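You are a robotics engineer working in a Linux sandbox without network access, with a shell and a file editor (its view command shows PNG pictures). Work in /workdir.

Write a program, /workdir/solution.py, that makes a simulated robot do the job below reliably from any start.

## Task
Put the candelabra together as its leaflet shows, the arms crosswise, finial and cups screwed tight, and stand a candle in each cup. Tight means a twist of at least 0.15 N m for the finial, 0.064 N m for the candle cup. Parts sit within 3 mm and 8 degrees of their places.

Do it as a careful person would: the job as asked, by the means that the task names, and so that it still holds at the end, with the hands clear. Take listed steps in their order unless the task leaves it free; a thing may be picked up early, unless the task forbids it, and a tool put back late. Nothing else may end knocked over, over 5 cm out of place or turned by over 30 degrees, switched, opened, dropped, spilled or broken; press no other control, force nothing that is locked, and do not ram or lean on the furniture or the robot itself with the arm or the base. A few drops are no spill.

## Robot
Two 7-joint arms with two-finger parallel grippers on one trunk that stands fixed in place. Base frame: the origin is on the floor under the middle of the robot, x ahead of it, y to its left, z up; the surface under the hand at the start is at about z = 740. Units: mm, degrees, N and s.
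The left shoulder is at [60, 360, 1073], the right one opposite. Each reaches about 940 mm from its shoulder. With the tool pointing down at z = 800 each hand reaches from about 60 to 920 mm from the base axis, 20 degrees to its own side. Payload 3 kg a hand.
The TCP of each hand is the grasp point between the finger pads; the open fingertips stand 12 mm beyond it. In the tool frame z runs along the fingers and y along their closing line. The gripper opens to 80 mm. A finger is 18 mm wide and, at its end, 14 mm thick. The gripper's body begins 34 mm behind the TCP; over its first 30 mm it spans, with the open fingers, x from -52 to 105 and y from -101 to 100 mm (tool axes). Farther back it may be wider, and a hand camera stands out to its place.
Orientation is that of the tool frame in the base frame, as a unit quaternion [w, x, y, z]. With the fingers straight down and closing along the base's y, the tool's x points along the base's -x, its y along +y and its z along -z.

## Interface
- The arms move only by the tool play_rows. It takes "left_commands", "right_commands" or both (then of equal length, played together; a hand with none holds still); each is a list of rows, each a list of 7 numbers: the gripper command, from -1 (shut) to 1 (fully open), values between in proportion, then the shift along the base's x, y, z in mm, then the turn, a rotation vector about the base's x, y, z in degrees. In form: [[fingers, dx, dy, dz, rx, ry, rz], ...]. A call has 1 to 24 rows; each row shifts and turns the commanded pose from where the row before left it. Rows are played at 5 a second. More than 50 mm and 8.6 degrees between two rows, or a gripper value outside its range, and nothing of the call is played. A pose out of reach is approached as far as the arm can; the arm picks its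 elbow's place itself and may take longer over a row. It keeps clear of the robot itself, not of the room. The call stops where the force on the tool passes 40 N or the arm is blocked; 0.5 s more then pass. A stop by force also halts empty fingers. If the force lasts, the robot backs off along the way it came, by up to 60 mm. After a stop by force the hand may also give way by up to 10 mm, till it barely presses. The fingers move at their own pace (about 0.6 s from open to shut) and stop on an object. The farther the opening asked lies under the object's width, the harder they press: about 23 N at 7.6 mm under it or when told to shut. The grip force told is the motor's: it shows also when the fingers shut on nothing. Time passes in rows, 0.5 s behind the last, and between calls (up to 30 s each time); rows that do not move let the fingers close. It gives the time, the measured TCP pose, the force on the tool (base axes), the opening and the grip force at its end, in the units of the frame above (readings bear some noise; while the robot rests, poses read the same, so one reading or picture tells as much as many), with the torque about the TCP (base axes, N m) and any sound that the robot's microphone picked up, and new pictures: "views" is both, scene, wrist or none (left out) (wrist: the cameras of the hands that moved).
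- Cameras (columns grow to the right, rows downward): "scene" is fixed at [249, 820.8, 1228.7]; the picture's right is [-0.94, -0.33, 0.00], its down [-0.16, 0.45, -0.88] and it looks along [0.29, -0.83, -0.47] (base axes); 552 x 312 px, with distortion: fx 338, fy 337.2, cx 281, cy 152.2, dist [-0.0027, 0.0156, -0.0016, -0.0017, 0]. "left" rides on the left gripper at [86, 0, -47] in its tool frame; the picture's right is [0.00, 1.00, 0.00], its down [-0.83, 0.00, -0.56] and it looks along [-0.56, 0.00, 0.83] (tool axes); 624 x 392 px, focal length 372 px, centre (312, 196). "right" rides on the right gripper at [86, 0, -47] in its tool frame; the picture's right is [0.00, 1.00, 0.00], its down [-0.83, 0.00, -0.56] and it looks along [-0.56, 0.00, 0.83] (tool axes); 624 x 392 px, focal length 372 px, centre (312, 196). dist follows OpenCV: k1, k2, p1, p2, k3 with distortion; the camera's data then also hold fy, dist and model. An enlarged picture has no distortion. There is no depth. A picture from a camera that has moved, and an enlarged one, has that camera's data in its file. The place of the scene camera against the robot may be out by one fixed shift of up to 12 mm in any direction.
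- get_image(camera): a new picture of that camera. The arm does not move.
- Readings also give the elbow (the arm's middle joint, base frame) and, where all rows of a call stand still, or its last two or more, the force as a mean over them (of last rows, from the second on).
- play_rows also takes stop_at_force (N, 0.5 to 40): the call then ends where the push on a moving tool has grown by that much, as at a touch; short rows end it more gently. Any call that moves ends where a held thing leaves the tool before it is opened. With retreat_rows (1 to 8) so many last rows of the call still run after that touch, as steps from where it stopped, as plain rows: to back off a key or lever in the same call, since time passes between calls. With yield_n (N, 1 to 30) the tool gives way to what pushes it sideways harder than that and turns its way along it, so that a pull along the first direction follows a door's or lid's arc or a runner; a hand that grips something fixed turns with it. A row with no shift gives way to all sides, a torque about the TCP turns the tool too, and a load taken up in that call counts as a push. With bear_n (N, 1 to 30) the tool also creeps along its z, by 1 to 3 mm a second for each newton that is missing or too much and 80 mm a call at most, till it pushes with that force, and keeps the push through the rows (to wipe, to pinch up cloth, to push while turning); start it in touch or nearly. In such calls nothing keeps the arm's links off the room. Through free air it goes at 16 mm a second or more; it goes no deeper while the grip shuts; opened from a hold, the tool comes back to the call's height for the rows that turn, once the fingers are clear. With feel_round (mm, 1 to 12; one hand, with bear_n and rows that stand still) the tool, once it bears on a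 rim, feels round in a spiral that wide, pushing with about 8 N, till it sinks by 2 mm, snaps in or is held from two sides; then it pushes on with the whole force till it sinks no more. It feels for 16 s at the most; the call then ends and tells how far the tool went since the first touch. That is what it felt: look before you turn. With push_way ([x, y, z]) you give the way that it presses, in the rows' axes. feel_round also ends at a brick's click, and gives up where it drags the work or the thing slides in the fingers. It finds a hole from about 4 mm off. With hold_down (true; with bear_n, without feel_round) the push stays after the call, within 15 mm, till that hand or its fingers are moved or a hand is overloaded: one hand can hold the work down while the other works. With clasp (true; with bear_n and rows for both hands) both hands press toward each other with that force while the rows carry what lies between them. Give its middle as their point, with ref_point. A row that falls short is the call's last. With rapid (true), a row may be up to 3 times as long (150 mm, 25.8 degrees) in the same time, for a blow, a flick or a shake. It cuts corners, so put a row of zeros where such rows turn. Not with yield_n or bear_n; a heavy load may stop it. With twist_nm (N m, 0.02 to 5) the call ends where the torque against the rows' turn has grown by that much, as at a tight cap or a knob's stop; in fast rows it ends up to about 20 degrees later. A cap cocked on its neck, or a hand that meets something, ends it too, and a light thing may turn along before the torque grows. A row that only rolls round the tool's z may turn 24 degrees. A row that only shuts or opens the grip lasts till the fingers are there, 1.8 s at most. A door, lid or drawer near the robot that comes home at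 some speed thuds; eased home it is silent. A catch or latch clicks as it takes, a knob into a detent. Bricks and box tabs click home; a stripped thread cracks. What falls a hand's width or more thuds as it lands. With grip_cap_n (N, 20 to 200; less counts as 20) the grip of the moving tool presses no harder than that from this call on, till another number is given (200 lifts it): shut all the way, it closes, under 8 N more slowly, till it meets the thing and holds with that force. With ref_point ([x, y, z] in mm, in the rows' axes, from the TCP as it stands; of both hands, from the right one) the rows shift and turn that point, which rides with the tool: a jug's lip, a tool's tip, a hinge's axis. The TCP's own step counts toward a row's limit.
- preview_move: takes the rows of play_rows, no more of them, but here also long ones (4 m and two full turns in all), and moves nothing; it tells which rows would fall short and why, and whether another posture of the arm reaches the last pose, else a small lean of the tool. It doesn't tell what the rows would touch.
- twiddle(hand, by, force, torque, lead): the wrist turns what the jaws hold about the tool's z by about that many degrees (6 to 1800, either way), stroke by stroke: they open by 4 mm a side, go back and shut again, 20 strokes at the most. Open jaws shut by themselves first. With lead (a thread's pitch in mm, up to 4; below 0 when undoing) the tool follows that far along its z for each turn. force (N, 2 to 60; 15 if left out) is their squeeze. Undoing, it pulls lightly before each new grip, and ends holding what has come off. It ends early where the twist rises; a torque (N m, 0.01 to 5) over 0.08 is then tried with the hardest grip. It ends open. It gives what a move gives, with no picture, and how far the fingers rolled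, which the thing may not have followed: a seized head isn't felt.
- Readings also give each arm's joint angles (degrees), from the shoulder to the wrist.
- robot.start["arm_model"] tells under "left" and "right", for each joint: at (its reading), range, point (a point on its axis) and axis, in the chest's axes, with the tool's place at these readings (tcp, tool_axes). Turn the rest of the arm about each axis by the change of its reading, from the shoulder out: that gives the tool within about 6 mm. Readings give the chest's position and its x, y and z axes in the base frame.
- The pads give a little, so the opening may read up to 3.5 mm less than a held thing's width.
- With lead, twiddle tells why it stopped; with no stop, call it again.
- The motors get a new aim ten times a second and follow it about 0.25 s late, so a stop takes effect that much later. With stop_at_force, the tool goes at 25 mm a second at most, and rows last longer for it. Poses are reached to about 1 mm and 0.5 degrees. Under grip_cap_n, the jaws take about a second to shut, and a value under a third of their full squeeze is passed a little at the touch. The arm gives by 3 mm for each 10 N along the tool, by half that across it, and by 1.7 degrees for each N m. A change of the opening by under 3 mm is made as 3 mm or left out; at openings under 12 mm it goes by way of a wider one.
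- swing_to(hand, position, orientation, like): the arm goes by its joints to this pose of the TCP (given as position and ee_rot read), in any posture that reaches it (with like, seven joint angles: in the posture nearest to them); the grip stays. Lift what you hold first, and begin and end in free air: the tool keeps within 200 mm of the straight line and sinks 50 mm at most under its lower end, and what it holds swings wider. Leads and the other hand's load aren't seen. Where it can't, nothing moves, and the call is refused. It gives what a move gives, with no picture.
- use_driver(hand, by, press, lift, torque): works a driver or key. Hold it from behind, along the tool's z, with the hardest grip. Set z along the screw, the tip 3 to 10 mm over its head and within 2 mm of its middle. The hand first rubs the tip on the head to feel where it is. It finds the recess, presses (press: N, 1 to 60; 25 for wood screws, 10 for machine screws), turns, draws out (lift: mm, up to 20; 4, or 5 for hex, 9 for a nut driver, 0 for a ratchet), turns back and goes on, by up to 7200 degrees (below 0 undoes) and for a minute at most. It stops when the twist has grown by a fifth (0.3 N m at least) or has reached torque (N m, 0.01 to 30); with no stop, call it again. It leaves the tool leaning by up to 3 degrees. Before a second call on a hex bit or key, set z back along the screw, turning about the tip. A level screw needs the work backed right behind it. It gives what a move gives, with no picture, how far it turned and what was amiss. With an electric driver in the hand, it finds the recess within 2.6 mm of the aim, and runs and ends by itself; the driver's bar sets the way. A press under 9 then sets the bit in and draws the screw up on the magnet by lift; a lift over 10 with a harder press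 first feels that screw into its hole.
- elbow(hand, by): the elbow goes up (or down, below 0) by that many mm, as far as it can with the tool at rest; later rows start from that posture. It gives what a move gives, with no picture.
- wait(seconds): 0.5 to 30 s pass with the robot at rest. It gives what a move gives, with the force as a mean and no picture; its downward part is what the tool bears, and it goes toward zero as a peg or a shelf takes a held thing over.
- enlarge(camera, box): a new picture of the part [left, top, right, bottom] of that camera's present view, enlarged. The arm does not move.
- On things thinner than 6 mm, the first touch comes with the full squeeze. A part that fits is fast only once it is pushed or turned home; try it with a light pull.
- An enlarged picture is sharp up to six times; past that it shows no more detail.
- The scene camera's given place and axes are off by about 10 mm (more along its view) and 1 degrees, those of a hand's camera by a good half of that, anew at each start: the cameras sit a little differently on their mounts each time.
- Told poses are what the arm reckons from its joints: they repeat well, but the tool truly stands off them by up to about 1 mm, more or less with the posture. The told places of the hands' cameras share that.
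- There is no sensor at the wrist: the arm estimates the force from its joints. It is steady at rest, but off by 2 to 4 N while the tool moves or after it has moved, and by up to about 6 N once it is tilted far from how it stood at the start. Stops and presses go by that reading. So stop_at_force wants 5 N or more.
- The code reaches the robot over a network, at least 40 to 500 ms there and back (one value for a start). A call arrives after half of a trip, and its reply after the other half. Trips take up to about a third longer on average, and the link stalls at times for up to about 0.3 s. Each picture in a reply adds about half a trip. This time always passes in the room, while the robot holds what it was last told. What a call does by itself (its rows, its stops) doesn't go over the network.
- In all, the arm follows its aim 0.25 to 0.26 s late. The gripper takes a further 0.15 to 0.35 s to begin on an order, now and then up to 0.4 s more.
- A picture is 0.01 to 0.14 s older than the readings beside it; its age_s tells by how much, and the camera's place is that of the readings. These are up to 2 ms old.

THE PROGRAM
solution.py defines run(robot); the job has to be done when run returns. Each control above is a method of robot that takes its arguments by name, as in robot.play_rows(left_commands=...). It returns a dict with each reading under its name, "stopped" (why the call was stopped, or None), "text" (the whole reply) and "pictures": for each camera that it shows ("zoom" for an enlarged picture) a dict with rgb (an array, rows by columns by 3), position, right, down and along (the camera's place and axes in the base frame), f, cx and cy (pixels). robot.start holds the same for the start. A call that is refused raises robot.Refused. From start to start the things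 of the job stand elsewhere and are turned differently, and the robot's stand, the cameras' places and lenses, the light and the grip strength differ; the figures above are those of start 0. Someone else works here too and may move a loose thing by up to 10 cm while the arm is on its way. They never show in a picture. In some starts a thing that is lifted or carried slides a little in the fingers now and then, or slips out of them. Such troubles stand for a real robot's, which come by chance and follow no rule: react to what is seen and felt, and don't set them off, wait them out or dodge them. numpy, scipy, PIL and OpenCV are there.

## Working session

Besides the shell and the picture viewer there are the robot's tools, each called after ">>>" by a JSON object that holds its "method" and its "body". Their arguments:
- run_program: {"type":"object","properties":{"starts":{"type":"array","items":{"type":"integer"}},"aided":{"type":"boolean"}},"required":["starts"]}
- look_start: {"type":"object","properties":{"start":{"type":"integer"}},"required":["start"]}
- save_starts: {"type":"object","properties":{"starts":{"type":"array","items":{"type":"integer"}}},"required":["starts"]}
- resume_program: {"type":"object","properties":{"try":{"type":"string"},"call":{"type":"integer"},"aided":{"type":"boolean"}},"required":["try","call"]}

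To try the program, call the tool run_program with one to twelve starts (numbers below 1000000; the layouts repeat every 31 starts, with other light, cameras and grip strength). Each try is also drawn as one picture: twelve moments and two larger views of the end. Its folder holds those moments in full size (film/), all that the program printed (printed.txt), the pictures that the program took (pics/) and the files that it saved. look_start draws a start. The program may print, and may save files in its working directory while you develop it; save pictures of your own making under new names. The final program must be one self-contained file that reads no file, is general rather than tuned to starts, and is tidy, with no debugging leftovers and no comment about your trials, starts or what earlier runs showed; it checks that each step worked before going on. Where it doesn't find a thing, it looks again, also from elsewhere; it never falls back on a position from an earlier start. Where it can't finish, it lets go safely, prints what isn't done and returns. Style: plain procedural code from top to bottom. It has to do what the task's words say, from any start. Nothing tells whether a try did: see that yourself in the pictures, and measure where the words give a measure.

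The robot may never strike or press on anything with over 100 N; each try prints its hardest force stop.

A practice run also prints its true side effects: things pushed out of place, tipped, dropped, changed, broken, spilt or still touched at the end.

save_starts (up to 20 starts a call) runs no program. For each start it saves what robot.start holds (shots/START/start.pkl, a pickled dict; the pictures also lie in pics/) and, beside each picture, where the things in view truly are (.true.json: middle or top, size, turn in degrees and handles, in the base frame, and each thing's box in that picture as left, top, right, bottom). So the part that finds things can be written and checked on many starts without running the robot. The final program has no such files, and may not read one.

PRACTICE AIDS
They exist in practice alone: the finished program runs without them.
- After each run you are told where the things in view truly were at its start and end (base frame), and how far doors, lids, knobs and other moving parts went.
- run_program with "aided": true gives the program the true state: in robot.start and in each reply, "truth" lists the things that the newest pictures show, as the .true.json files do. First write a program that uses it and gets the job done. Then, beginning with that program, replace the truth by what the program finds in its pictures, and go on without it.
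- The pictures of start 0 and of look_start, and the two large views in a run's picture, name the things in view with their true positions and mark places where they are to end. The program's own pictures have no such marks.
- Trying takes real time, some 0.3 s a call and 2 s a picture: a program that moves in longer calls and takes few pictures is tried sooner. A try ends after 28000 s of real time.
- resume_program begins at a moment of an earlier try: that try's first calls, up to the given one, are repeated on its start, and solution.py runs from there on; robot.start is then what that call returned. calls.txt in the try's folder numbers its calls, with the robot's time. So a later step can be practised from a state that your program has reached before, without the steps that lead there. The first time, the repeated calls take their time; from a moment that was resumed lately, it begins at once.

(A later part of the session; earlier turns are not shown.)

```bash
cd /workdir; cat src/f_plan.py
```

```text
# ---------------------------------------------------------------- keeping clear
# The hand is a set of spheres (x, y, z, radius). What it could hit is a set of upright prisms
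# (x, y, angle, half length, half width, rounding, top).

def spheres(radius, xs, ys, zs):
    points = block(xs, ys, zs)
    return np.column_stack([points, np.full(len(points), radius)])


BODY = np.vstack([spheres(10, (-14, 0, 14), np.linspace(-91, 91, 15), (-44,)),
                  spheres(27, (0,), np.linspace(-74, 74, 7), (-70,)),
                  spheres(10, (-14, 14), (-92, 92), (-62, -80)),
                  spheres(12, (0,), (-90, -65, 65, 90), (-104,)),
                  spheres(6, (-46, -34), (-13, 0, 13), (-53, -81)),
                  spheres(5, (94,), (-10, 0, 10), (-56,)), spheres(18, (91,), (0,), (-69,)),
                  spheres(5, (104,), (-10, 10), (-71,)), spheres(10, (65,), (0,), (-82,)),
                  spheres(24, (-47,), (-47, 47), (-122,)), spheres(48, (0,), (0,), (-140, -175, -210, -250))])


def wrist_spheres(hand, poses):
    """Wrist and forearm with the bulge on their inner side, also as a wandering elbow would swing them."""
    arm, along = posture(hand, poses), poses[:, :3, 2]
    swing = np.radians(22 + 90 * np.minimum(arm["sideways"], 0.45) * (arm["down"] < 0.6))[:, None]
    centres = []
    for angle in (-swing, 0, swing):
        offset = arm["offset"] * np.cos(angle) + np.cross(along, arm["offset"]) * np.sin(angle)
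        wrist = poses[:, :3, 3] - 207 * along - 88 * offset
        bulge = wrist - 75 * SIDE[hand] * np.cross(offset, along)
        centres += [wrist, (wrist + bulge) / 2, bulge, bulge - 90 * arm["lead"], wrist - 130 * arm["lead"] - 30 * UP]
    return np.stack(centres, 1), [56, 56, 56, 48, 60] * 3


def arm_spheres(hand, poses, opening, load=None):
    """The spheres of fingers, hand, wrist and a held thing (its kind and its pose in the tool) for each pose."""
    local = [spheres(4, (-5, 5), (side * (opening / 2 + 4), side * (opening / 2 + thick - 4)), (z,))
             for side in (-1, 1) for z, thick in ((8, 14), (-2, 15), (-12, 19), (-22, 25), (-30, 26))] + [BODY]
    if load is not None:
        corners = CORNERS["foot" if load[0] == "post" else load[0]][::5]
        points = apply(load[1], np.vstack([corners, corners * [0.55, 0.55, 1]]))
        local.append(np.column_stack([points, np.ones(len(points))]))
    local = np.vstack(local)
    centres = np.einsum("nij,sj->nsi", poses[:, :3, :3], local[:, :3]) + poses[:, None, :3, 3]
    wrist, radii = wrist_spheres(hand, poses)
    return np.concatenate([centres, wrist], 1), np.concatenate([local[:, 3], radii])


def prisms_of(kind, pose):
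    if kind == "leaflet":
        pieces = [block((0.46 * low, 195), (-212, 212), (low + 14,)) for low in range(0, 266, 14)]
    else:
        pieces = SHAPE[kind]
    rows = []
    for piece in pieces:
        points = apply(pose, piece).astype(np.float32)
        centre, radius = cv2.minEnclosingCircle(points[:, :2].copy())
        box_centre, (length, width), angle = cv2.minAreaRect(points[:, :2].copy())
        if np.pi * radius ** 2 < length * width:
            rows.append((*centre, 0, 0, 0, radius, points[:, 2].max()))
        else:
            rows.append((*box_centre, angle, length / 2, width / 2, 0, points[:, 2].max()))
    return rows


def obstacles(without=(), planned=()):
    """The wall at the table's right, whatever stands beyond its left edge, and the things on it."""
    table = state["table"]
    rows = [(600, table["right"] - 496, 0, 900, 500, 0, 3000), (1150, table["left"] + 520, 0, 400, 500, 0, 1300),
            (600, table["left"] + 520, 0, 900, 500, 0, TABLE + 20)]
    skipped = [id(thing) for thing in [*without, *state["held"].values()]]
    skipped += [id(thing) for thing in things_of("foot") if id(thing.get("on")) in skipped]
    for thing in [*state["things"], *planned]:
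        if id(thing) not in skipped:
            rows += prisms_of(thing["kind"], thing["pose"])
            if thing.get("lost"):
                rows.append((*thing["pose"][:2, 3], 0, 0, 0, 170, TABLE + 185))
    return np.array(rows, float)


def side_gaps(points, prisms):
    """The level distance from each point to each prism."""
    dx, dy = points[..., 0, None] - prisms[:, 0], points[..., 1, None] - prisms[:, 1]
    cos, sin = np.cos(np.radians(prisms[:, 2])), np.sin(np.radians(prisms[:, 2]))
    along = np.maximum(np.abs(dx * cos + dy * sin) - prisms[:, 3], 0)
    across = np.maximum(np.abs(dy * cos - dx * sin) - prisms[:, 4], 0)
    return np.maximum(np.hypot(along, across) - prisms[:, 5], 0)


def near(prisms, pose):
    return prisms[side_gaps(pose[:3, 3], prisms) < (240 if pose[2, 2] < -0.99 else 480)]


def clearance(hand, poses, opening, prisms):
    """For each tool pose, how far hand and wrist stay from the prisms and the table, up to 12."""
    result = []
    for pose, centres, radii in ((pose, *arm_spheres(hand, pose[None], opening)) for pose in poses):
        close = near(prisms, pose)
        gaps = np.hypot(side_gaps(centres[0], close), np.maximum(centres[0, :, 2, None] - close[:, 6], 0))
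        floor = centres[0, :, 2] - TABLE + np.where(radii == 4, 10.5, 4.0)
        result.append(min(np.min(np.minimum(gaps.min(1, initial=99), floor) - radii), 12.0))
    return np.array(result)


def lowest_heights(hand, poses, opening, load, prisms, margin):
    """For each tool pose, the least height at which it keeps the margin from everything, and from a stray part."""
    centres, radii = arm_spheres(hand, poses, opening, load)
    heights = []
    for pose, points in zip(poses, centres):
        close = near(prisms, pose)
        room = (radii[:, None] + margin) ** 2 - side_gaps(points, close) ** 2
        lifts = np.where(room > 0, close[:, 6] + np.sqrt(np.abs(room)) - points[:, 2, None], -np.inf)
        heights.append(pose[2, 3] + max(lifts.max(initial=-np.inf), np.max(TABLE + HEIGHT["candle"] + margin + radii - points[:, 2])))
    return np.array(heights)


def held_load(hand):
    thing = state["held"].get(hand)
    return thing and (thing["kind"], thing["grip"])


def detours(hand, start, goal):
    """Lists of stops from start to goal: straight, or with the turning done at one spot.

    Turning a slanted tool sends the elbow wandering, so that comes last and at a price.
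    """
    half_way = (start[:3, 3] + goal[:3, 3]) / 2
    spots = (half_way, start[:3, 3], goal[:3, 3], [560, 230 * SIDE[hand], half_way[2]], [600, 0, half_way[2]])

    def turning(first, last):
        return [[start, make_pose(spot, first), make_pose(spot, last), goal] for spot in spots]

    plain = [[start, goal]] + turning(start[:3, :3], goal[:3, :3])
    if max(start[2, 2], goal[2, 2]) < -0.99:
        return [(0, stops) for stops in plain]
    price = 2 * abs(tool_angles(hand, start)[0] - tool_angles(hand, goal)[0])
    upright = turning(tool_axes(tool_yaw(start)), tool_axes(tool_yaw(goal)))
    return sorted([(price, stops) for stops in plain] + [(40, stops) for stops in upright], key=lambda entry: entry[0])


def route(hand, start, goal, opening, load):
    """Tool poses from start to goal that rise over what is in the way, or None.

    They strain the arm little more, and come no nearer to a wall, than start or goal do.
    """
    prisms, ends = obstacles(), np.array([start, goal])
    centres, radii = arm_spheres(hand, ends, opening, load)
    gaps = np.min(side_gaps(centres, prisms) - radii[:, None], (0, 1))
    prisms[:, 5] += np.minimum(gaps - 24, 0) * (prisms[:, 6] > 1250)
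    easy = max(1.1, strain(hand, ends).max() + 0.05)
    best_cost, best = np.inf, None
    for price, stops in detours(hand, start, goal):
        poses = np.array([start] + [pose for a, b in zip(stops, stops[1:]) for pose in between(hand, a, b, 16, 4)])
        heights = np.maximum(lowest_heights(hand, poses, opening, load, prisms, 18), min(start[2, 3], goal[2, 3]))
        heights = ndimage.maximum_filter1d(heights, 3, mode="nearest")
        steps = np.arange(len(poses))
        tops = np.concatenate([heights, [start[2, 3], goal[2, 3]]])
        heights = np.max(tops - 12.0 * np.abs(steps[:, None] - np.concatenate([steps, steps[[0, -1]]])), 1)
        poses[:, 2, 3] = np.minimum(np.maximum.accumulate(heights), np.maximum.accumulate(heights[::-1])[::-1])
        rise, effort = heights.max() - max(start[2, 3], goal[2, 3]), strain(hand, poses).max()
        cost = price + rise + 2 * len(poses) + 1000 * max(effort - easy, 0)
        if heights.max() < 1200 and effort < easy + 0.15 and cost < best_cost:
            best_cost, best = cost, poses
            if rise < 130 and effort < easy:
                break
    if best is None:
        return None
    path = list(best[2:-1:2]) + [best[-1]]
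    if best[0][2, 3] > start[2, 3] + 1:
        path = between(hand, start, best[0]) + [best[0]] + path
    if best[-1][2, 3] > goal[2, 3] + 1:
        path = path + [best[-1]] + between(hand, best[-1], goal)
    return path + [goal] * (not np.allclose(path[-1], goal))


def accessible(hand, pose, opening):
    """Whether the empty hand can get from its rest to the start of this grasp, and so also away from it."""
    return route(hand, PARK[hand], backed(pose, HOVER), opening, None) is not None


def travel(hand, goal, opening=None):
    """Takes the tool to the goal, after the other hand has gone out of the way."""
    if goal is not PARK[hand] and not parked(OTHER[hand]):
        travel(OTHER[hand], PARK[OTHER[hand]], None if OTHER[hand] in state["held"] else 80)
    opening = state["opening"][hand] if opening is None else opening
    width, start = max(opening, reading(hand, "grip_width")), state["aim"][hand]
    for stops in ([start, goal], [start, PARK[hand], goal]):
        paths = [route(hand, a, b, width, held_load(hand)) for a, b in zip(stops, stops[1:])]
        if all(paths):
            state["opening"][hand] = opening
            for path in paths:
                follow(hand, path)
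            return
    raise Setback(f"the {hand} hand finds no free way")


def parked(hand):
    return np.allclose(state["aim"][hand], PARK[hand], atol=5)


def lifted_clear(hand, pose, opening, margin=15.0):
    """The tool pose, raised as far as it takes to stand free."""
    height = lowest_heights(hand, pose[None], opening, held_load(hand), obstacles(), margin)[0]
    return shifted(pose, UP * max(height - pose[2, 3], 0))


# ---------------------------------------------------------------- choosing grasps and places

# For each kind: the width that the fingers take, and the TCP's height on its axis when it is
# taken from above and when it is taken at a slant or lying.
GRASP = {"post": (10, 115, 115), "bell cover": (27, 39, 35), "long arm": (28, 14, 14), "bead": (38, 25, 20),
         "short arm": (28, 14, 14), "collar": (31, 13.5, 13.5), "finial": (26.6, 32, 28.5), "cup": (44, 35, 29),
         "candle": (36, 37, 31)}
SEAT = {"bell cover": 20, "long arm": 56, "bead": 70, "short arm": 106, "collar": 120, "finial": 132}
CUP_FLOOR = 17.0
HOVER = 60.0
PITCHES = (0, 15, 30, 38, 45, -15, -30, -38, -45, -52, -60)


def things_of(kind):
    return [thing for thing in state["things"] if thing["kind"] == kind]


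def loose_things():
    return [thing for thing in state["things"] if not thing["fixed"]]


def finished(site):
    """The whole candelabra on a foot that stands at site, in the order of building."""
    parts = [("foot", site), ("post", site)]
    parts += [(kind, site @ make_pose(UP * seat, turn(UP * 90 * (kind == "short arm")))) for kind, seat in SEAT.items()]
    cups = [pose @ make_pose([end * SPAN[kind], 0, DISH_TOP]) for kind, pose in parts if kind in SPAN for end in (1, -1)]
    parts += [("cup", pose) for pose in cups] + [("candle", shifted(pose, UP * CUP_FLOOR)) for pose in cups]
    return [{"kind": kind, "pose": pose} for kind, pose in parts]


def footprint(kind, pose):
    """Centres of discs that cover a thing from above, and their radius."""
    if kind in SPAN:
        return apply(pose, block(np.linspace(-1, 1, 5) * SPAN[kind], (0,), (0,))), 22.0
    return middle(kind, pose)[None], RADIUS["foot" if kind == "post" else kind] + 8.0 * (tilt(pose) > 45)


def in_the_way(site):
    """The loose things that would be hard to take once the parts before them stand at site."""
    prisms, crowding = [], []
    for part in finished(site):
        prisms += prisms_of(part["kind"], part["pose"])
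        for thing in things_of(part["kind"]):
            centres, radius = footprint(thing["kind"], thing["pose"])
            gaps = side_gaps(centres, np.array(prisms)) - radius
            tall = np.array(prisms)[:, 6] > TABLE + 45
            if part["kind"] in SEAT:
                tall[-len(SHAPE[part["kind"]]):] = False
            middle_gap = gaps[len(gaps) // 2, tall].min(initial=99)
            if not thing["fixed"] and (gaps[:, :1].min() < 12 or gaps[:, tall].min(initial=99) < 12 or middle_gap < 55):
                crowding += [] if among(thing, crowding) else [thing]
    return crowding


def screened(site, far):
    """How many of the far things, each given with its grasps, would be out of reach behind what is built at site."""
    parts, count = finished(site), 0
    for kind, grasps in far:
        before = parts[:max(i for i, part in enumerate(parts) if part["kind"] == kind)]
        prisms = np.array([row for part in before for row in prisms_of(part["kind"], part["pose"])])
        count += not any(clearance(hand, [pose], opening, prisms)[0] > 11 for hand, pose, opening in grasps)
    return count


def choose_site():
    """Where the foot is to stand: in reach of both hands, with as little shifting of things as may be."""
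    post = things_of("post")[0]["pose"]
    far = [(thing["kind"], good_grasps(thing, PITCHES, without=things_of("post"))) for thing in loose_things()
           if not good_grasps(thing, (0,), without=state["things"])]
    here = make_pose(post[:3, 3], turn(UP * wrap(heading(post[:3, 0]), 90)))
    leaflet = np.array([row for thing in things_of("leaflet") for row in prisms_of("leaflet", thing["pose"])]).reshape(-1, 7)
    choices = []
    for site in [here] + [make_pose([x, y, TABLE]) for x in range(490, 641, 30) for y in range(-120, 121, 30)]:
        studs = np.array([part["pose"][:3, 3] for part in finished(site) if part["kind"] == "cup"])
        tools = np.array([make_pose(stud + UP * rise, tool_axes(0)) for stud in studs for rise in (35, 130)])
        handy = max(strain(hand, tools).max() for hand in HANDS) < 0.4 and abs(site[1, 3]) < 130
        if handy and side_gaps(studs, leaflet).min(initial=999) > 90 and on_table(site[:3, 3], 80):
            distance = np.linalg.norm(site[:3, 3] - post[:3, 3])
            choices.append((1.5 * (site is not here) + len(in_the_way(site)) + 4 * screened(site, far) + distance / 400, site))
    return min(choices, key=lambda choice: choice[0], default=(0, here))[1]


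def grasp_poses(thing, pitches):
    """Tool poses that take the thing by its sides, each with a measure of how awkward it is."""
    kind, pose = thing["kind"], thing["pose"]
    upright, lying = tilt(pose) < 20, 20 <= tilt(pose) < 160
    if kind in SPAN:
        yaws = [(heading(pose[:3, 0]) + flip + skew, abs(skew) / 3) for flip in (0, 180) for skew in (-14, 0, 14)]
    elif kind == "post":
        yaws = [(heading(pose[:3, 0]) + flip, 0) for flip in range(0, 360, 90)]
    elif lying:
        yaws = [(heading(pose[:3, 2]) + flip, 0) for flip in (0, 180)]
    else:
        yaws = [(yaw, 0) for yaw in range(0, 360, 10)]
    result = []
    for pitch in pitches:
        point = apply(pose, UP * GRASP[kind][1 if upright and pitch == 0 else 2])
        point[2] = max(point[2], TABLE + 1.5 + 12 * np.cos(np.radians(pitch)) + 9 * np.sin(np.radians(abs(pitch))))
        result += [(make_pose(point, tool_axes(yaw, pitch)), cost + abs(pitch) / 5) for yaw, cost in yaws]
        if upright and kind in ("cup", "candle") and abs(pitch) == 45:
            point = apply(pose, UP * GRASP[kind][1])
            result += [(make_pose(point - 9.5 * np.sign(pitch) * way(yaw), tool_axes(yaw, pitch)), 25) for yaw, _ in yaws]
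    return result


def alike(pose, other):
    return np.linalg.norm(pose[:3, 3] - other[:3, 3]) < 4 and np.abs(pose[:3, :3] - other[:3, :3]).max() < 0.2


def good_grasps(thing, pitches, hands=HANDS, without=()):
    """The grasps that are in reach and clear, the best first, as (hand, tool pose, opening)."""
    prisms, ranked = obstacles(without), []
    poses, costs = map(np.array, zip(*grasp_poses(thing, pitches)))
    for hand in hands:
        present = tool_angles(hand, state["aim"][hand])[0]
        efforts = np.maximum(strain(hand, poses), strain(hand, np.array([backed(pose, HOVER) for pose in poses])))
        for pose, cost, effort in zip(poses, costs, efforts):
            if effort > 1 or any(alike(pose, failed) for failed in state["failed"]):
                continue
            cost += 4 * effort + abs(tool_angles(hand, pose)[0] - present) / 120
            cost += np.linalg.norm(pose[:3, 3] - state["aim"][hand][:3, 3]) / 400 - SIDE[hand] * pose[1, 3] / 200
            for spare in (24, 12):
                opening = GRASP[thing["kind"]][0] + spare
                clear = clearance(hand, [pose, backed(pose, 25), backed(pose, HOVER)], opening, prisms).min()
                if clear > 3:
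                    ranked.append((cost - clear, hand, pose, opening))
                if clear > 6:
                    break
    return [entry[1:] for entry in sorted(ranked, key=lambda entry: entry[0])]


def righting(thing, grasp):
    """The turn that stands a thing up in this grasp, or lays it down if it is on its head."""
    axis = thing["pose"][:3, 2]
    if tilt(thing["pose"]) > 160:
        return turn(90 * unit(np.cross(grasp[:3, 2], -UP)))
    return turn(unit(np.cross(axis, UP)) * tilt(thing["pose"]))


def set_down_pose(hand, thing, grasp, opening, rotation, site):
    """The best pose for the thing on the table, turned by rotation and about the vertical, or None.

    The foot goes to the site; anything else goes where it is easy to take while the site is built on.
    """
    kind, grip = thing["kind"], inverse(grasp) @ thing["pose"]
    start = middle(kind, thing["pose"])
    if kind == "post":
        prisms, spots = obstacles([thing]), site[None, :3, 3]
        yaws = heading(site[:3, 0]) - heading(thing["pose"][:3, 0]) + np.arange(0, 360, 90)
    else:
        prisms, spots = obstacles([thing], finished(site)), block(range(380, 721, 20), range(-480, 481, 20), (0,))
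        spots, yaws = spots[[on_table(spot, 70) for spot in spots]], range(0, 360, 30)
    tall = prisms[:, 6] > TABLE + 52
    choices = []
    for yaw in yaws:
        axes = turn(UP * yaw) @ rotation @ thing["pose"][:3, :3]
        poses = np.repeat(grounded(kind, make_pose(-axes[:, 2] * HEIGHT[kind] / 2, axes))[None], len(spots), 0)
        centres, radius = footprint(kind, poses[0])
        poses[:, :2, 3] += spots[:, :2]
        tools = poses @ inverse(grip)
        gaps = side_gaps(centres + spots[:, None], prisms).min(1) - radius
        room = np.minimum(np.min(gaps - 35 * tall, 1), 35)
        if tilt(poses[0]) > 45:
            nexts = np.array([make_pose([*spot[:2], TABLE + 17], tool_axes(heading(axes[:, 2]) + 180, 30)) for spot in spots])
        else:
            upright = tool_axes(tool_yaw(tools[0]))
            nexts = np.array([make_pose([*spot[:2], TABLE + GRASP[kind][1]], upright) for spot in spots])
        raised = tools + make_pose(UP * 70) - np.eye(4)
        effort = np.max([strain(hand, group) for group in (tools, raised, nexts)], 0)
        cost = 4 * effort - room / 3 + np.linalg.norm((spots - start)[:, :2], axis=1) / 60 + abs(wrap(yaw)) / 90
        inside = np.min(centres[:, 0]) + spots[:, 0] > state["table"]["front"] + 40
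        usable = (effort < 0.9) & ((kind == "post") | (room > 10) & inside)
        for other, pose in state["awkward"]:
            if other == kind != "post" and angle_between(pose[:3, 2], axes[:, 2]) < 20:
                usable &= np.linalg.norm((spots - middle(kind, pose))[:, :2], axis=1) > 35
        choices += zip(cost[usable], poses[usable], tools[usable], nexts[usable])
    for _, pose, tool, following in sorted(choices, key=lambda choice: choice[0])[:600]:
        checked = np.array([tool, backed(tool, HOVER), following, backed(following, HOVER)])
        if strain(hand, checked).max() < 1 and clearance(hand, checked, opening, prisms).min() > 7:
            if (route(hand, shifted(grasp, UP * 30), shifted(tool, UP * 62), opening, (kind, grip))
                    and accessible(hand, tool, opening) and accessible(hand, following, opening)):
                return pose
    return None


def plan_shift(thing, site):
    """How to bring a thing to a better place, upright if one move can do it: (hand, grasp, opening, pose)."""
    grasps = good_grasps(thing, PITCHES)
    for stand_up in (True, False):
        for hand, grasp, opening in grasps:
            rotation = righting(thing, grasp) if stand_up else np.eye(3)
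            if (rotation @ grasp[:3, 2])[2] < -0.45 and accessible(hand, grasp, opening):
                pose = set_down_pose(hand, thing, grasp, opening, rotation, site)
                if pose is not None and (tilt(pose) < 160):
                    return hand, grasp, opening, pose
    return None


def plan_drag(thing):
    """How to slide an arm by a stud, or a lying thing by its ends, to where it can be taken: (hand, grasp, width, step)."""
    kind, pose = thing["kind"], thing["pose"]
    if kind in SPAN:
        width, points, yaws = 6.0, apply(pose, block((-SPAN[kind], SPAN[kind]), (0,), (28.5,))), range(0, 360, 15)
    elif 45 < tilt(pose) < 135:
        width, points, yaws = HEIGHT[kind], [middle(kind, pose)], heading(pose[:3, 2]) + np.array([90, 270])
    else:
        return None
    prisms = obstacles([thing])
    low = obstacles([thing] + [part for part in state["things"] if part.get("on") and part["kind"] != "foot"])
    grasps = [make_pose(point, tool_axes(yaw)) for point in points for yaw in yaws]
    centres, radius = footprint(kind, pose)
    for step in (length * way(angle) for length in (35, 60, 100) for angle in range(0, 360, 30)):
        swept = centres + step * np.linspace(0.5, 1, 4)[:, None, None]
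        thing["pose"] = shifted(pose, step)
        helps = side_gaps(swept, low).min() > radius and on_table(swept[-1].mean(0), 40) and good_grasps(thing, (0, 30, -30))
        thing["pose"] = pose
        choices = []
        for hand, grasp in ((hand, grasp) for hand in HANDS for grasp in grasps) if helps else ():
            poses = np.array([backed(shifted(grasp, step * share), back) for share in (0, 0.5, 1) for back in (0, HOVER)])
            effort = strain(hand, poses).max()
            clear = clearance(hand, poses, width + 12, prisms).min() if effort < 1 else 0
            if clear > 5:
                choices.append((4 * effort - clear, hand, grasp))
        if choices:
            return *min(choices, key=lambda choice: choice[0])[1:], width, step
    return None
```

```bash
cd /workdir; cat src/g_track.py; cat src/i_job.py
```

```text
# ---------------------------------------------------------------- keeping track of things

def riders(thing):
    """All that sits on a thing, directly or not."""
    return [rider for other in state["things"] if other.get("on") is thing for rider in (other, *riders(other))]


def update(thing, pose):
    """Notes a thing's new pose; what sits on it goes along."""
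    change = pose @ inverse(thing["pose"])
    for other in (thing, *riders(thing)):
        moved = change @ other["pose"]
        other["pose"] = make_pose(moved[:3, 3], Rotation.from_matrix(moved[:3, :3]).as_matrix())


def forget(thing):
    state["things"] = [other for other in state["things"] if not among(other, (thing, *riders(thing)))]


def lose(thing):
    """Notes that a thing has to be looked for."""
    if thing["kind"] == "post":
        thing["lost"] = True
    elif not thing["fixed"]:
        forget(thing)


def best_fit(views, thing, guesses, slack, reaches=(6, 20), least=None):
    """The best fit of a thing with the brass on it, from the guesses; None if the pictures don't bear it out."""
    group = [thing] + [rider for rider in riders(thing) if rider["kind"] not in MATERIAL]
    extra = [apply(inverse(thing["pose"]) @ rider["pose"], piece) for rider in group[1:] for piece in SHAPE[rider["kind"]]]
    views = [masked(view, *group) for view in views]
    least, best = least or LEAST_SUPPORT[MATERIAL.get(thing["kind"], "brass")], (None, 0.0)
    for reach, guess in ((reach, guess) for reach in reaches for guess in guesses):
        pose, support, _ = fit(views, thing["kind"], guess, slack, reach, extra)
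        state["top"] = support
        if support > max(least, best[1] + 0.03):
            best = pose, support
    trace("   fit", thing["kind"], best[1] or state["top"], "none" if best[0] is None else best[0][:3, 3] - thing["pose"][:3, 3], best[0])
    return best[0]


def confirm(views, thing, slack, least=None):
    """Fits a thing anew where it should be. Tells whether it is there."""
    pose = best_fit(views, thing, [thing["pose"]], slack, least=least)
    if pose is not None:
        if slack[2] is None and 45 < tilt(pose) < 150:
            pose = resting(thing["kind"], middle(thing["kind"], pose), heading(pose[:3, 2]), tilt(pose))
        update(thing, pose)
    return pose is not None


def confirm_stack(views):
    """Fits the post with all that is on it, and each arm within its play. A single view tells little of depth."""
    post = things_of("post")[0]
    arms = [rider for rider in riders(post) if rider["kind"] in SPAN]
    clamped = any(rider["kind"] == "finial" for rider in riders(post))
    for slack, least in ((0.15, 0.6), (5.0, 0.35))[len(views) > 1:]:
        if confirm(views, post, [slack, slack, None, 0, 0, 8 * clamped], least):
            break
    else:
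        lose(post)
        raise Setback("the foot is not where it was")
    for arm in arms:
        confirm(views, arm, [0, 0, 0, 0, 0, 3], 0.45)
    if arms:
        confirm(views, post, [slack, slack, None, 0, 0, 0], 0.35)


def confirm_grip(views, thing):
    """Fits how the held thing lies between the fingers. Returns how far it has slid; no fit counts as far."""
    seen = things_of("foot")[0] if thing["kind"] == "post" else thing
    tool = make_pose(0, views[-1]["tool"][:3, :3])
    views = [dict(masked(view, seen), tool=tool) for view in views]
    spin, start = 3 * (thing["kind"] in SPAN), tool @ thing["grip"]
    slid = [fit(views, seen["kind"], shifted(start, -UP * drop), [0.15, 0.15, 5, 0, 0, spin], 6)[:2] for drop in range(0, 21, 5)]
    pose, support = max(slid, key=lambda result: result[1] - 0.01 * abs(result[0][2, 3] - start[2, 3]))
    turned, better, _ = fit(views, seen["kind"], pose, [5, 5, 5, 6, 6, spin], 20)
    trace("   grip", thing["kind"], [round(s[1], 2) for s in slid], pose[:3, 3] - start[:3, 3], "free", better, turned[:3, 3] - start[:3, 3], tilt(turned))
    if better > support + 0.2:
        pose, support = turned, better
    if support < 0.4:
        return np.inf
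    thing["grip"] = inverse(tool) @ pose
    return np.linalg.norm(pose[:3, 3] - start[:3, 3])


def missing():
    counts = {kind: count - sum(not thing.get("doubtful") for thing in things_of(kind)) for kind, count in COUNT.items()}
    return {kind: count for kind, count in counts.items() if count > 0}


def find_post(views):
    """Finds the foot, and from there the post with whatever is on it, however it is turned."""
    if not things_of("post"):
        post = {"kind": "post", "pose": things_of("foot")[0]["pose"], "fixed": True}
        things_of("foot")[0].update(on=post, fixed=True)
        state["things"].append(post)
    post = things_of("post")[0]
    known, spots = state["things"], [post["pose"][:3, 3]]
    if post.get("lost"):
        state["things"] = [thing for thing in known if not among(thing, (post, *riders(post)))]
        bare = [masked(view) for view in views]
        state["things"] = known
        fits = [fit(bare, kind, pose, table_slack(kind, pose), 14) for view in bare for kind, pose in plain_guesses(view, "foot", False)]
        spots += [pose[:3, 3] for pose, _, _ in sorted(fits, key=lambda result: -result[1] * result[2])[:3]]
    guesses = [make_pose(spot, turn(UP * yaw) @ post["pose"][:3, :3]) for spot in spots
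               for yaw in sorted(range(-90, 90, 15) if len(riders(post)) > 2 else range(-45, 45, 15), key=abs)]
    views = [view for view in views if any(in_sight(view, "post", make_pose(spot)) for spot in spots)]
    pose = best_fit(views, post, guesses, [3, 3, None, 0, 0, 15], (6,)) if views else None
    if pose is not None:
        update(post, pose)
    post["lost"] = pose is None and post.get("lost", False)


SURVEY = [(440, 420, 0, -15), (620, 340, 0, 0), (640, 90, 0, 0), (620, 220, -90, 0), (440, 90, 0, -12), (450, 300, -90, 0)]
SECOND_SURVEY = [(560, 330, 25, 0), (680, 400, -35, 0), (560, 120, 45, 0), (450, 200, 50, 0), (470, 20, -130, 0)]


def survey_views(stations):
    views = []
    for hand in HANDS:
        for x, y, yaw, pitch in stations:
            goal = make_pose([x, y * SIDE[hand], 1080], tool_axes(yaw * SIDE[hand], pitch))
            if "table" in state:
                travel(hand, goal)
            else:
                glide(hand, goal, 40)
            views.append(look(hand))
        glide(hand, PARK[hand], 40)
    return views


def survey():
    """Finds the table, the leaflet and the parts, and with their help how the cameras sit."""
    for hand in HANDS:
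        glide(hand, shifted(state["aim"][hand], UP * (1080 - state["aim"][hand][2, 3])), 40)
        glide(hand, make_pose(PARK[hand][:3, 3], tool_axes(0)), 40)
    views = survey_views(SURVEY)
    for reach in (14, 4):
        state["things"] = []
        find_room(views)
        state["things"] += search(views, COUNT, False)
        if loose_things():
            calibrate(views, loose_things(), reach)
            state["doubt"] = 1.5
    if missing():
        views += survey_views(SECOND_SURVEY)
        state["things"] += search(views, missing(), True)
    if not things_of("foot"):
        raise Setback("the foot is not found")
    find_post(views)
    trace("surveyed", missing())


def review(views):
    """Checks the things that the views show, and looks for those that are not where they were."""
    if things_of("post")[0].get("lost"):
        find_post(views)
    for thing in loose_things():
        seen = [masked(view, thing) for view in views if in_sight(view, thing["kind"], thing["pose"])]
        if seen and not among(thing, state["held"].values()) and agreement(seen, thing["kind"], thing["pose"], 4)[0] < -0.1:
            trace("   gone", thing["kind"], thing["pose"])
            forget(thing)
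    if missing():
        found = search(views, missing(), True)
        trace("   found", *[item for thing in found for item in (thing["kind"], thing["pose"], thing["score"])], missing())
        state["things"] += found
        for thing in state["things"]:
            if thing.get("doubtful") and len(things_of(thing["kind"])) > COUNT[thing["kind"]]:
                forget(thing)


def look_near(hand):
    """Looks over the table round the hand."""
    centre = np.clip(state["aim"][hand][:3, 3], [380, -420, 1020], [640, 420, 1020])
    views = []
    for back, yaw in ((50, 0), (0, -70 * SIDE[hand])):
        goal = make_pose(centre - back * way(0), tool_axes(yaw))
        if strain(hand, goal[None])[0] < 1:
            travel(hand, goal)
            views.append(look(hand))
    review(views)


def look_everywhere():
    """Looks over the whole table till every part is accounted for."""
    views = []
    for stations in (SURVEY, SECOND_SURVEY):
        if missing() or things_of("post")[0].get("lost"):
            views += survey_views(stations)
            review(views)


def align_cameras():
    """Turns each hand on the spot above the post, which shows just where its axis runs in its camera."""
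    post = things_of("post")[0]
    views = []
    for hand in HANDS:
        for yaw in (50, -10, -70, -130):
            travel(hand, make_pose(post["pose"][:3, 3] + UP * 200, tool_axes(yaw * SIDE[hand])), 80)
            views.append(look(hand))
        if not confirm(views[-4:], post, [5, 5, None, 0, 0, 15]):
            lose(post)
            raise Setback("the foot is not where it was")
        calibrate(views[-4:], [post], 4, 0.3, 0.001)
    post["pose"] = make_pose(post["pose"][:3, 3], turn(UP * wrap(heading(post["pose"][:3, 0]), 90)))
    things_of("foot")[0]["pose"] = post["pose"]


# ---------------------------------------------------------------- the job

def free_hand(hand):
    """Gets a hand out of wherever it is: it keeps hold of a loose part and lets go of anything else."""
    thing = state["held"].get(hand)
    loose = thing is not None and (thing["kind"] == "post" or not thing["fixed"])
    if loose and abs(reading(hand, "grip_width") - GRASP[thing["kind"]][0]) < 7:
        feel(hand, UP * 30, 5, 15)
        return
    if thing is not None:
        state["held"].pop(hand)
        lose(thing)
    if state["opening"][hand] == 0:
        set_fingers(hand, min(reading(hand, "grip_width") + 14, 80))
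    if state["aim"][hand][2, 3] < (1000 if state["aim"][hand][2, 2] < -0.99 else TABLE + 50):
        feel(hand, -HOVER * state["aim"][hand][:3, 2], 5, 15)


def put_aside(hand):
    """Sets what the hand holds down on a free spot."""
    thing = state["held"][hand]
    site = choose_site() if thing["kind"] == "post" else things_of("post")[0]["pose"]
    grasp, opening = state["aim"][hand], GRASP[thing["kind"]][0] + 20
    update(thing, grasp @ thing["grip"])
    if tilt(thing["pose"]) > 20 and thing["kind"] in TILTS and (righting(thing, grasp) @ grasp[:3, 2])[2] > -0.45:
        rotation = turn(unit(np.cross(thing["pose"][:3, 2], UP)) * (tilt(thing["pose"]) - 90))
    else:
        rotation = righting(thing, grasp)
    pose = set_down_pose(hand, thing, grasp, opening, rotation, site)
    if pose is None:
        raise Setback(f"there is no free spot for the {thing['kind']}")
    set_down(hand, thing, pose, opening)


def recover():
    """After a setback: frees the hands, looks where things are now, and sets down what is held."""
    busy = [hand for hand in HANDS if not parked(hand)]
    for hand in busy:
        free_hand(hand)
    if things_of("post"):
        look_near(busy[0] if busy else HANDS[0])
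        for hand in list(state["held"]):
            put_aside(hand)
        look_everywhere()


def persist(step, *arguments):
    """Does a step, looking again and trying anew after each setback."""
    for attempt in range(7):
        try:
            if attempt:
                recover()
            return step(*arguments)
        except Setback as setback:
            print(f"setback: {setback}")
            last = setback
    raise last


def begin():
    """Stands the foot where both hands can work on it, and puts the first part on."""
    post = things_of("post")[0]
    if len(riders(post)) == 1:
        site = choose_site()
        trace("site", site)
        for thing in in_the_way(site):
            move_away(thing, site)
        if np.linalg.norm(site[:2, 3] - post["pose"][:2, 3]) > 5:
            move_away(post, site)
        align_cameras()
        checkpoint("site")
    mount("bell cover", post, make_pose(UP * SEAT["bell cover"]))


def build():
    persist(begin)
    post = things_of("post")[0]
    for kind, seat in SEAT.items():
        persist(mount, kind, post, make_pose(UP * seat, turn(UP * 90 * (kind == "short arm"))))
        checkpoint(kind)
    cups = []
    for kind in SPAN:
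        for end in (1, -1):
            cups.append(persist(mount, "cup", things_of(kind)[0], make_pose([end * SPAN[kind], 0, DISH_TOP])))
            checkpoint("cup")
    for cup in cups:
        persist(mount, "candle", cup, make_pose(UP * CUP_FLOOR))
    checkpoint("end")


def undone():
    """The parts that are not known to be in place."""
    counts = {kind: count - sum(thing.get("done", False) for thing in things_of(kind)) for kind, count in COUNT.items()}
    return ", ".join(f"{count} x {kind}" for kind, count in counts.items() if count and kind != "foot")


def retire(hand):
    """Sets down what the hand still holds, and takes it clear of the table."""
    try:
        if not parked(hand):
            free_hand(hand)
        if hand in state["held"]:
            put_aside(hand)
        travel(hand, PARK[hand], 80)
    except Setback as setback:
        print(f"the {hand} hand has stopped: {setback}")


def run(robot):
    state.clear()
    state.update(robot=robot, reply=robot.start, model=robot.start["arm_model"], things=[], held={}, gain={}, doubt=9.0,
                 mount={}, failed=[], awkward=[], opening={hand: 80 for hand in HANDS})
    state["aim"] = {hand: measured(hand) for hand in HANDS}
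    for hand in HANDS:
        make_view(hand, robot.start["pictures"][hand])
    try:
        persist(survey)
        build()
        print("the candelabra is complete")
    except Setback as setback:
        print(f"not finished, as {setback}; not in place: {undone()}")
    for hand in HANDS if things_of("post") else ():
        retire(hand)
```

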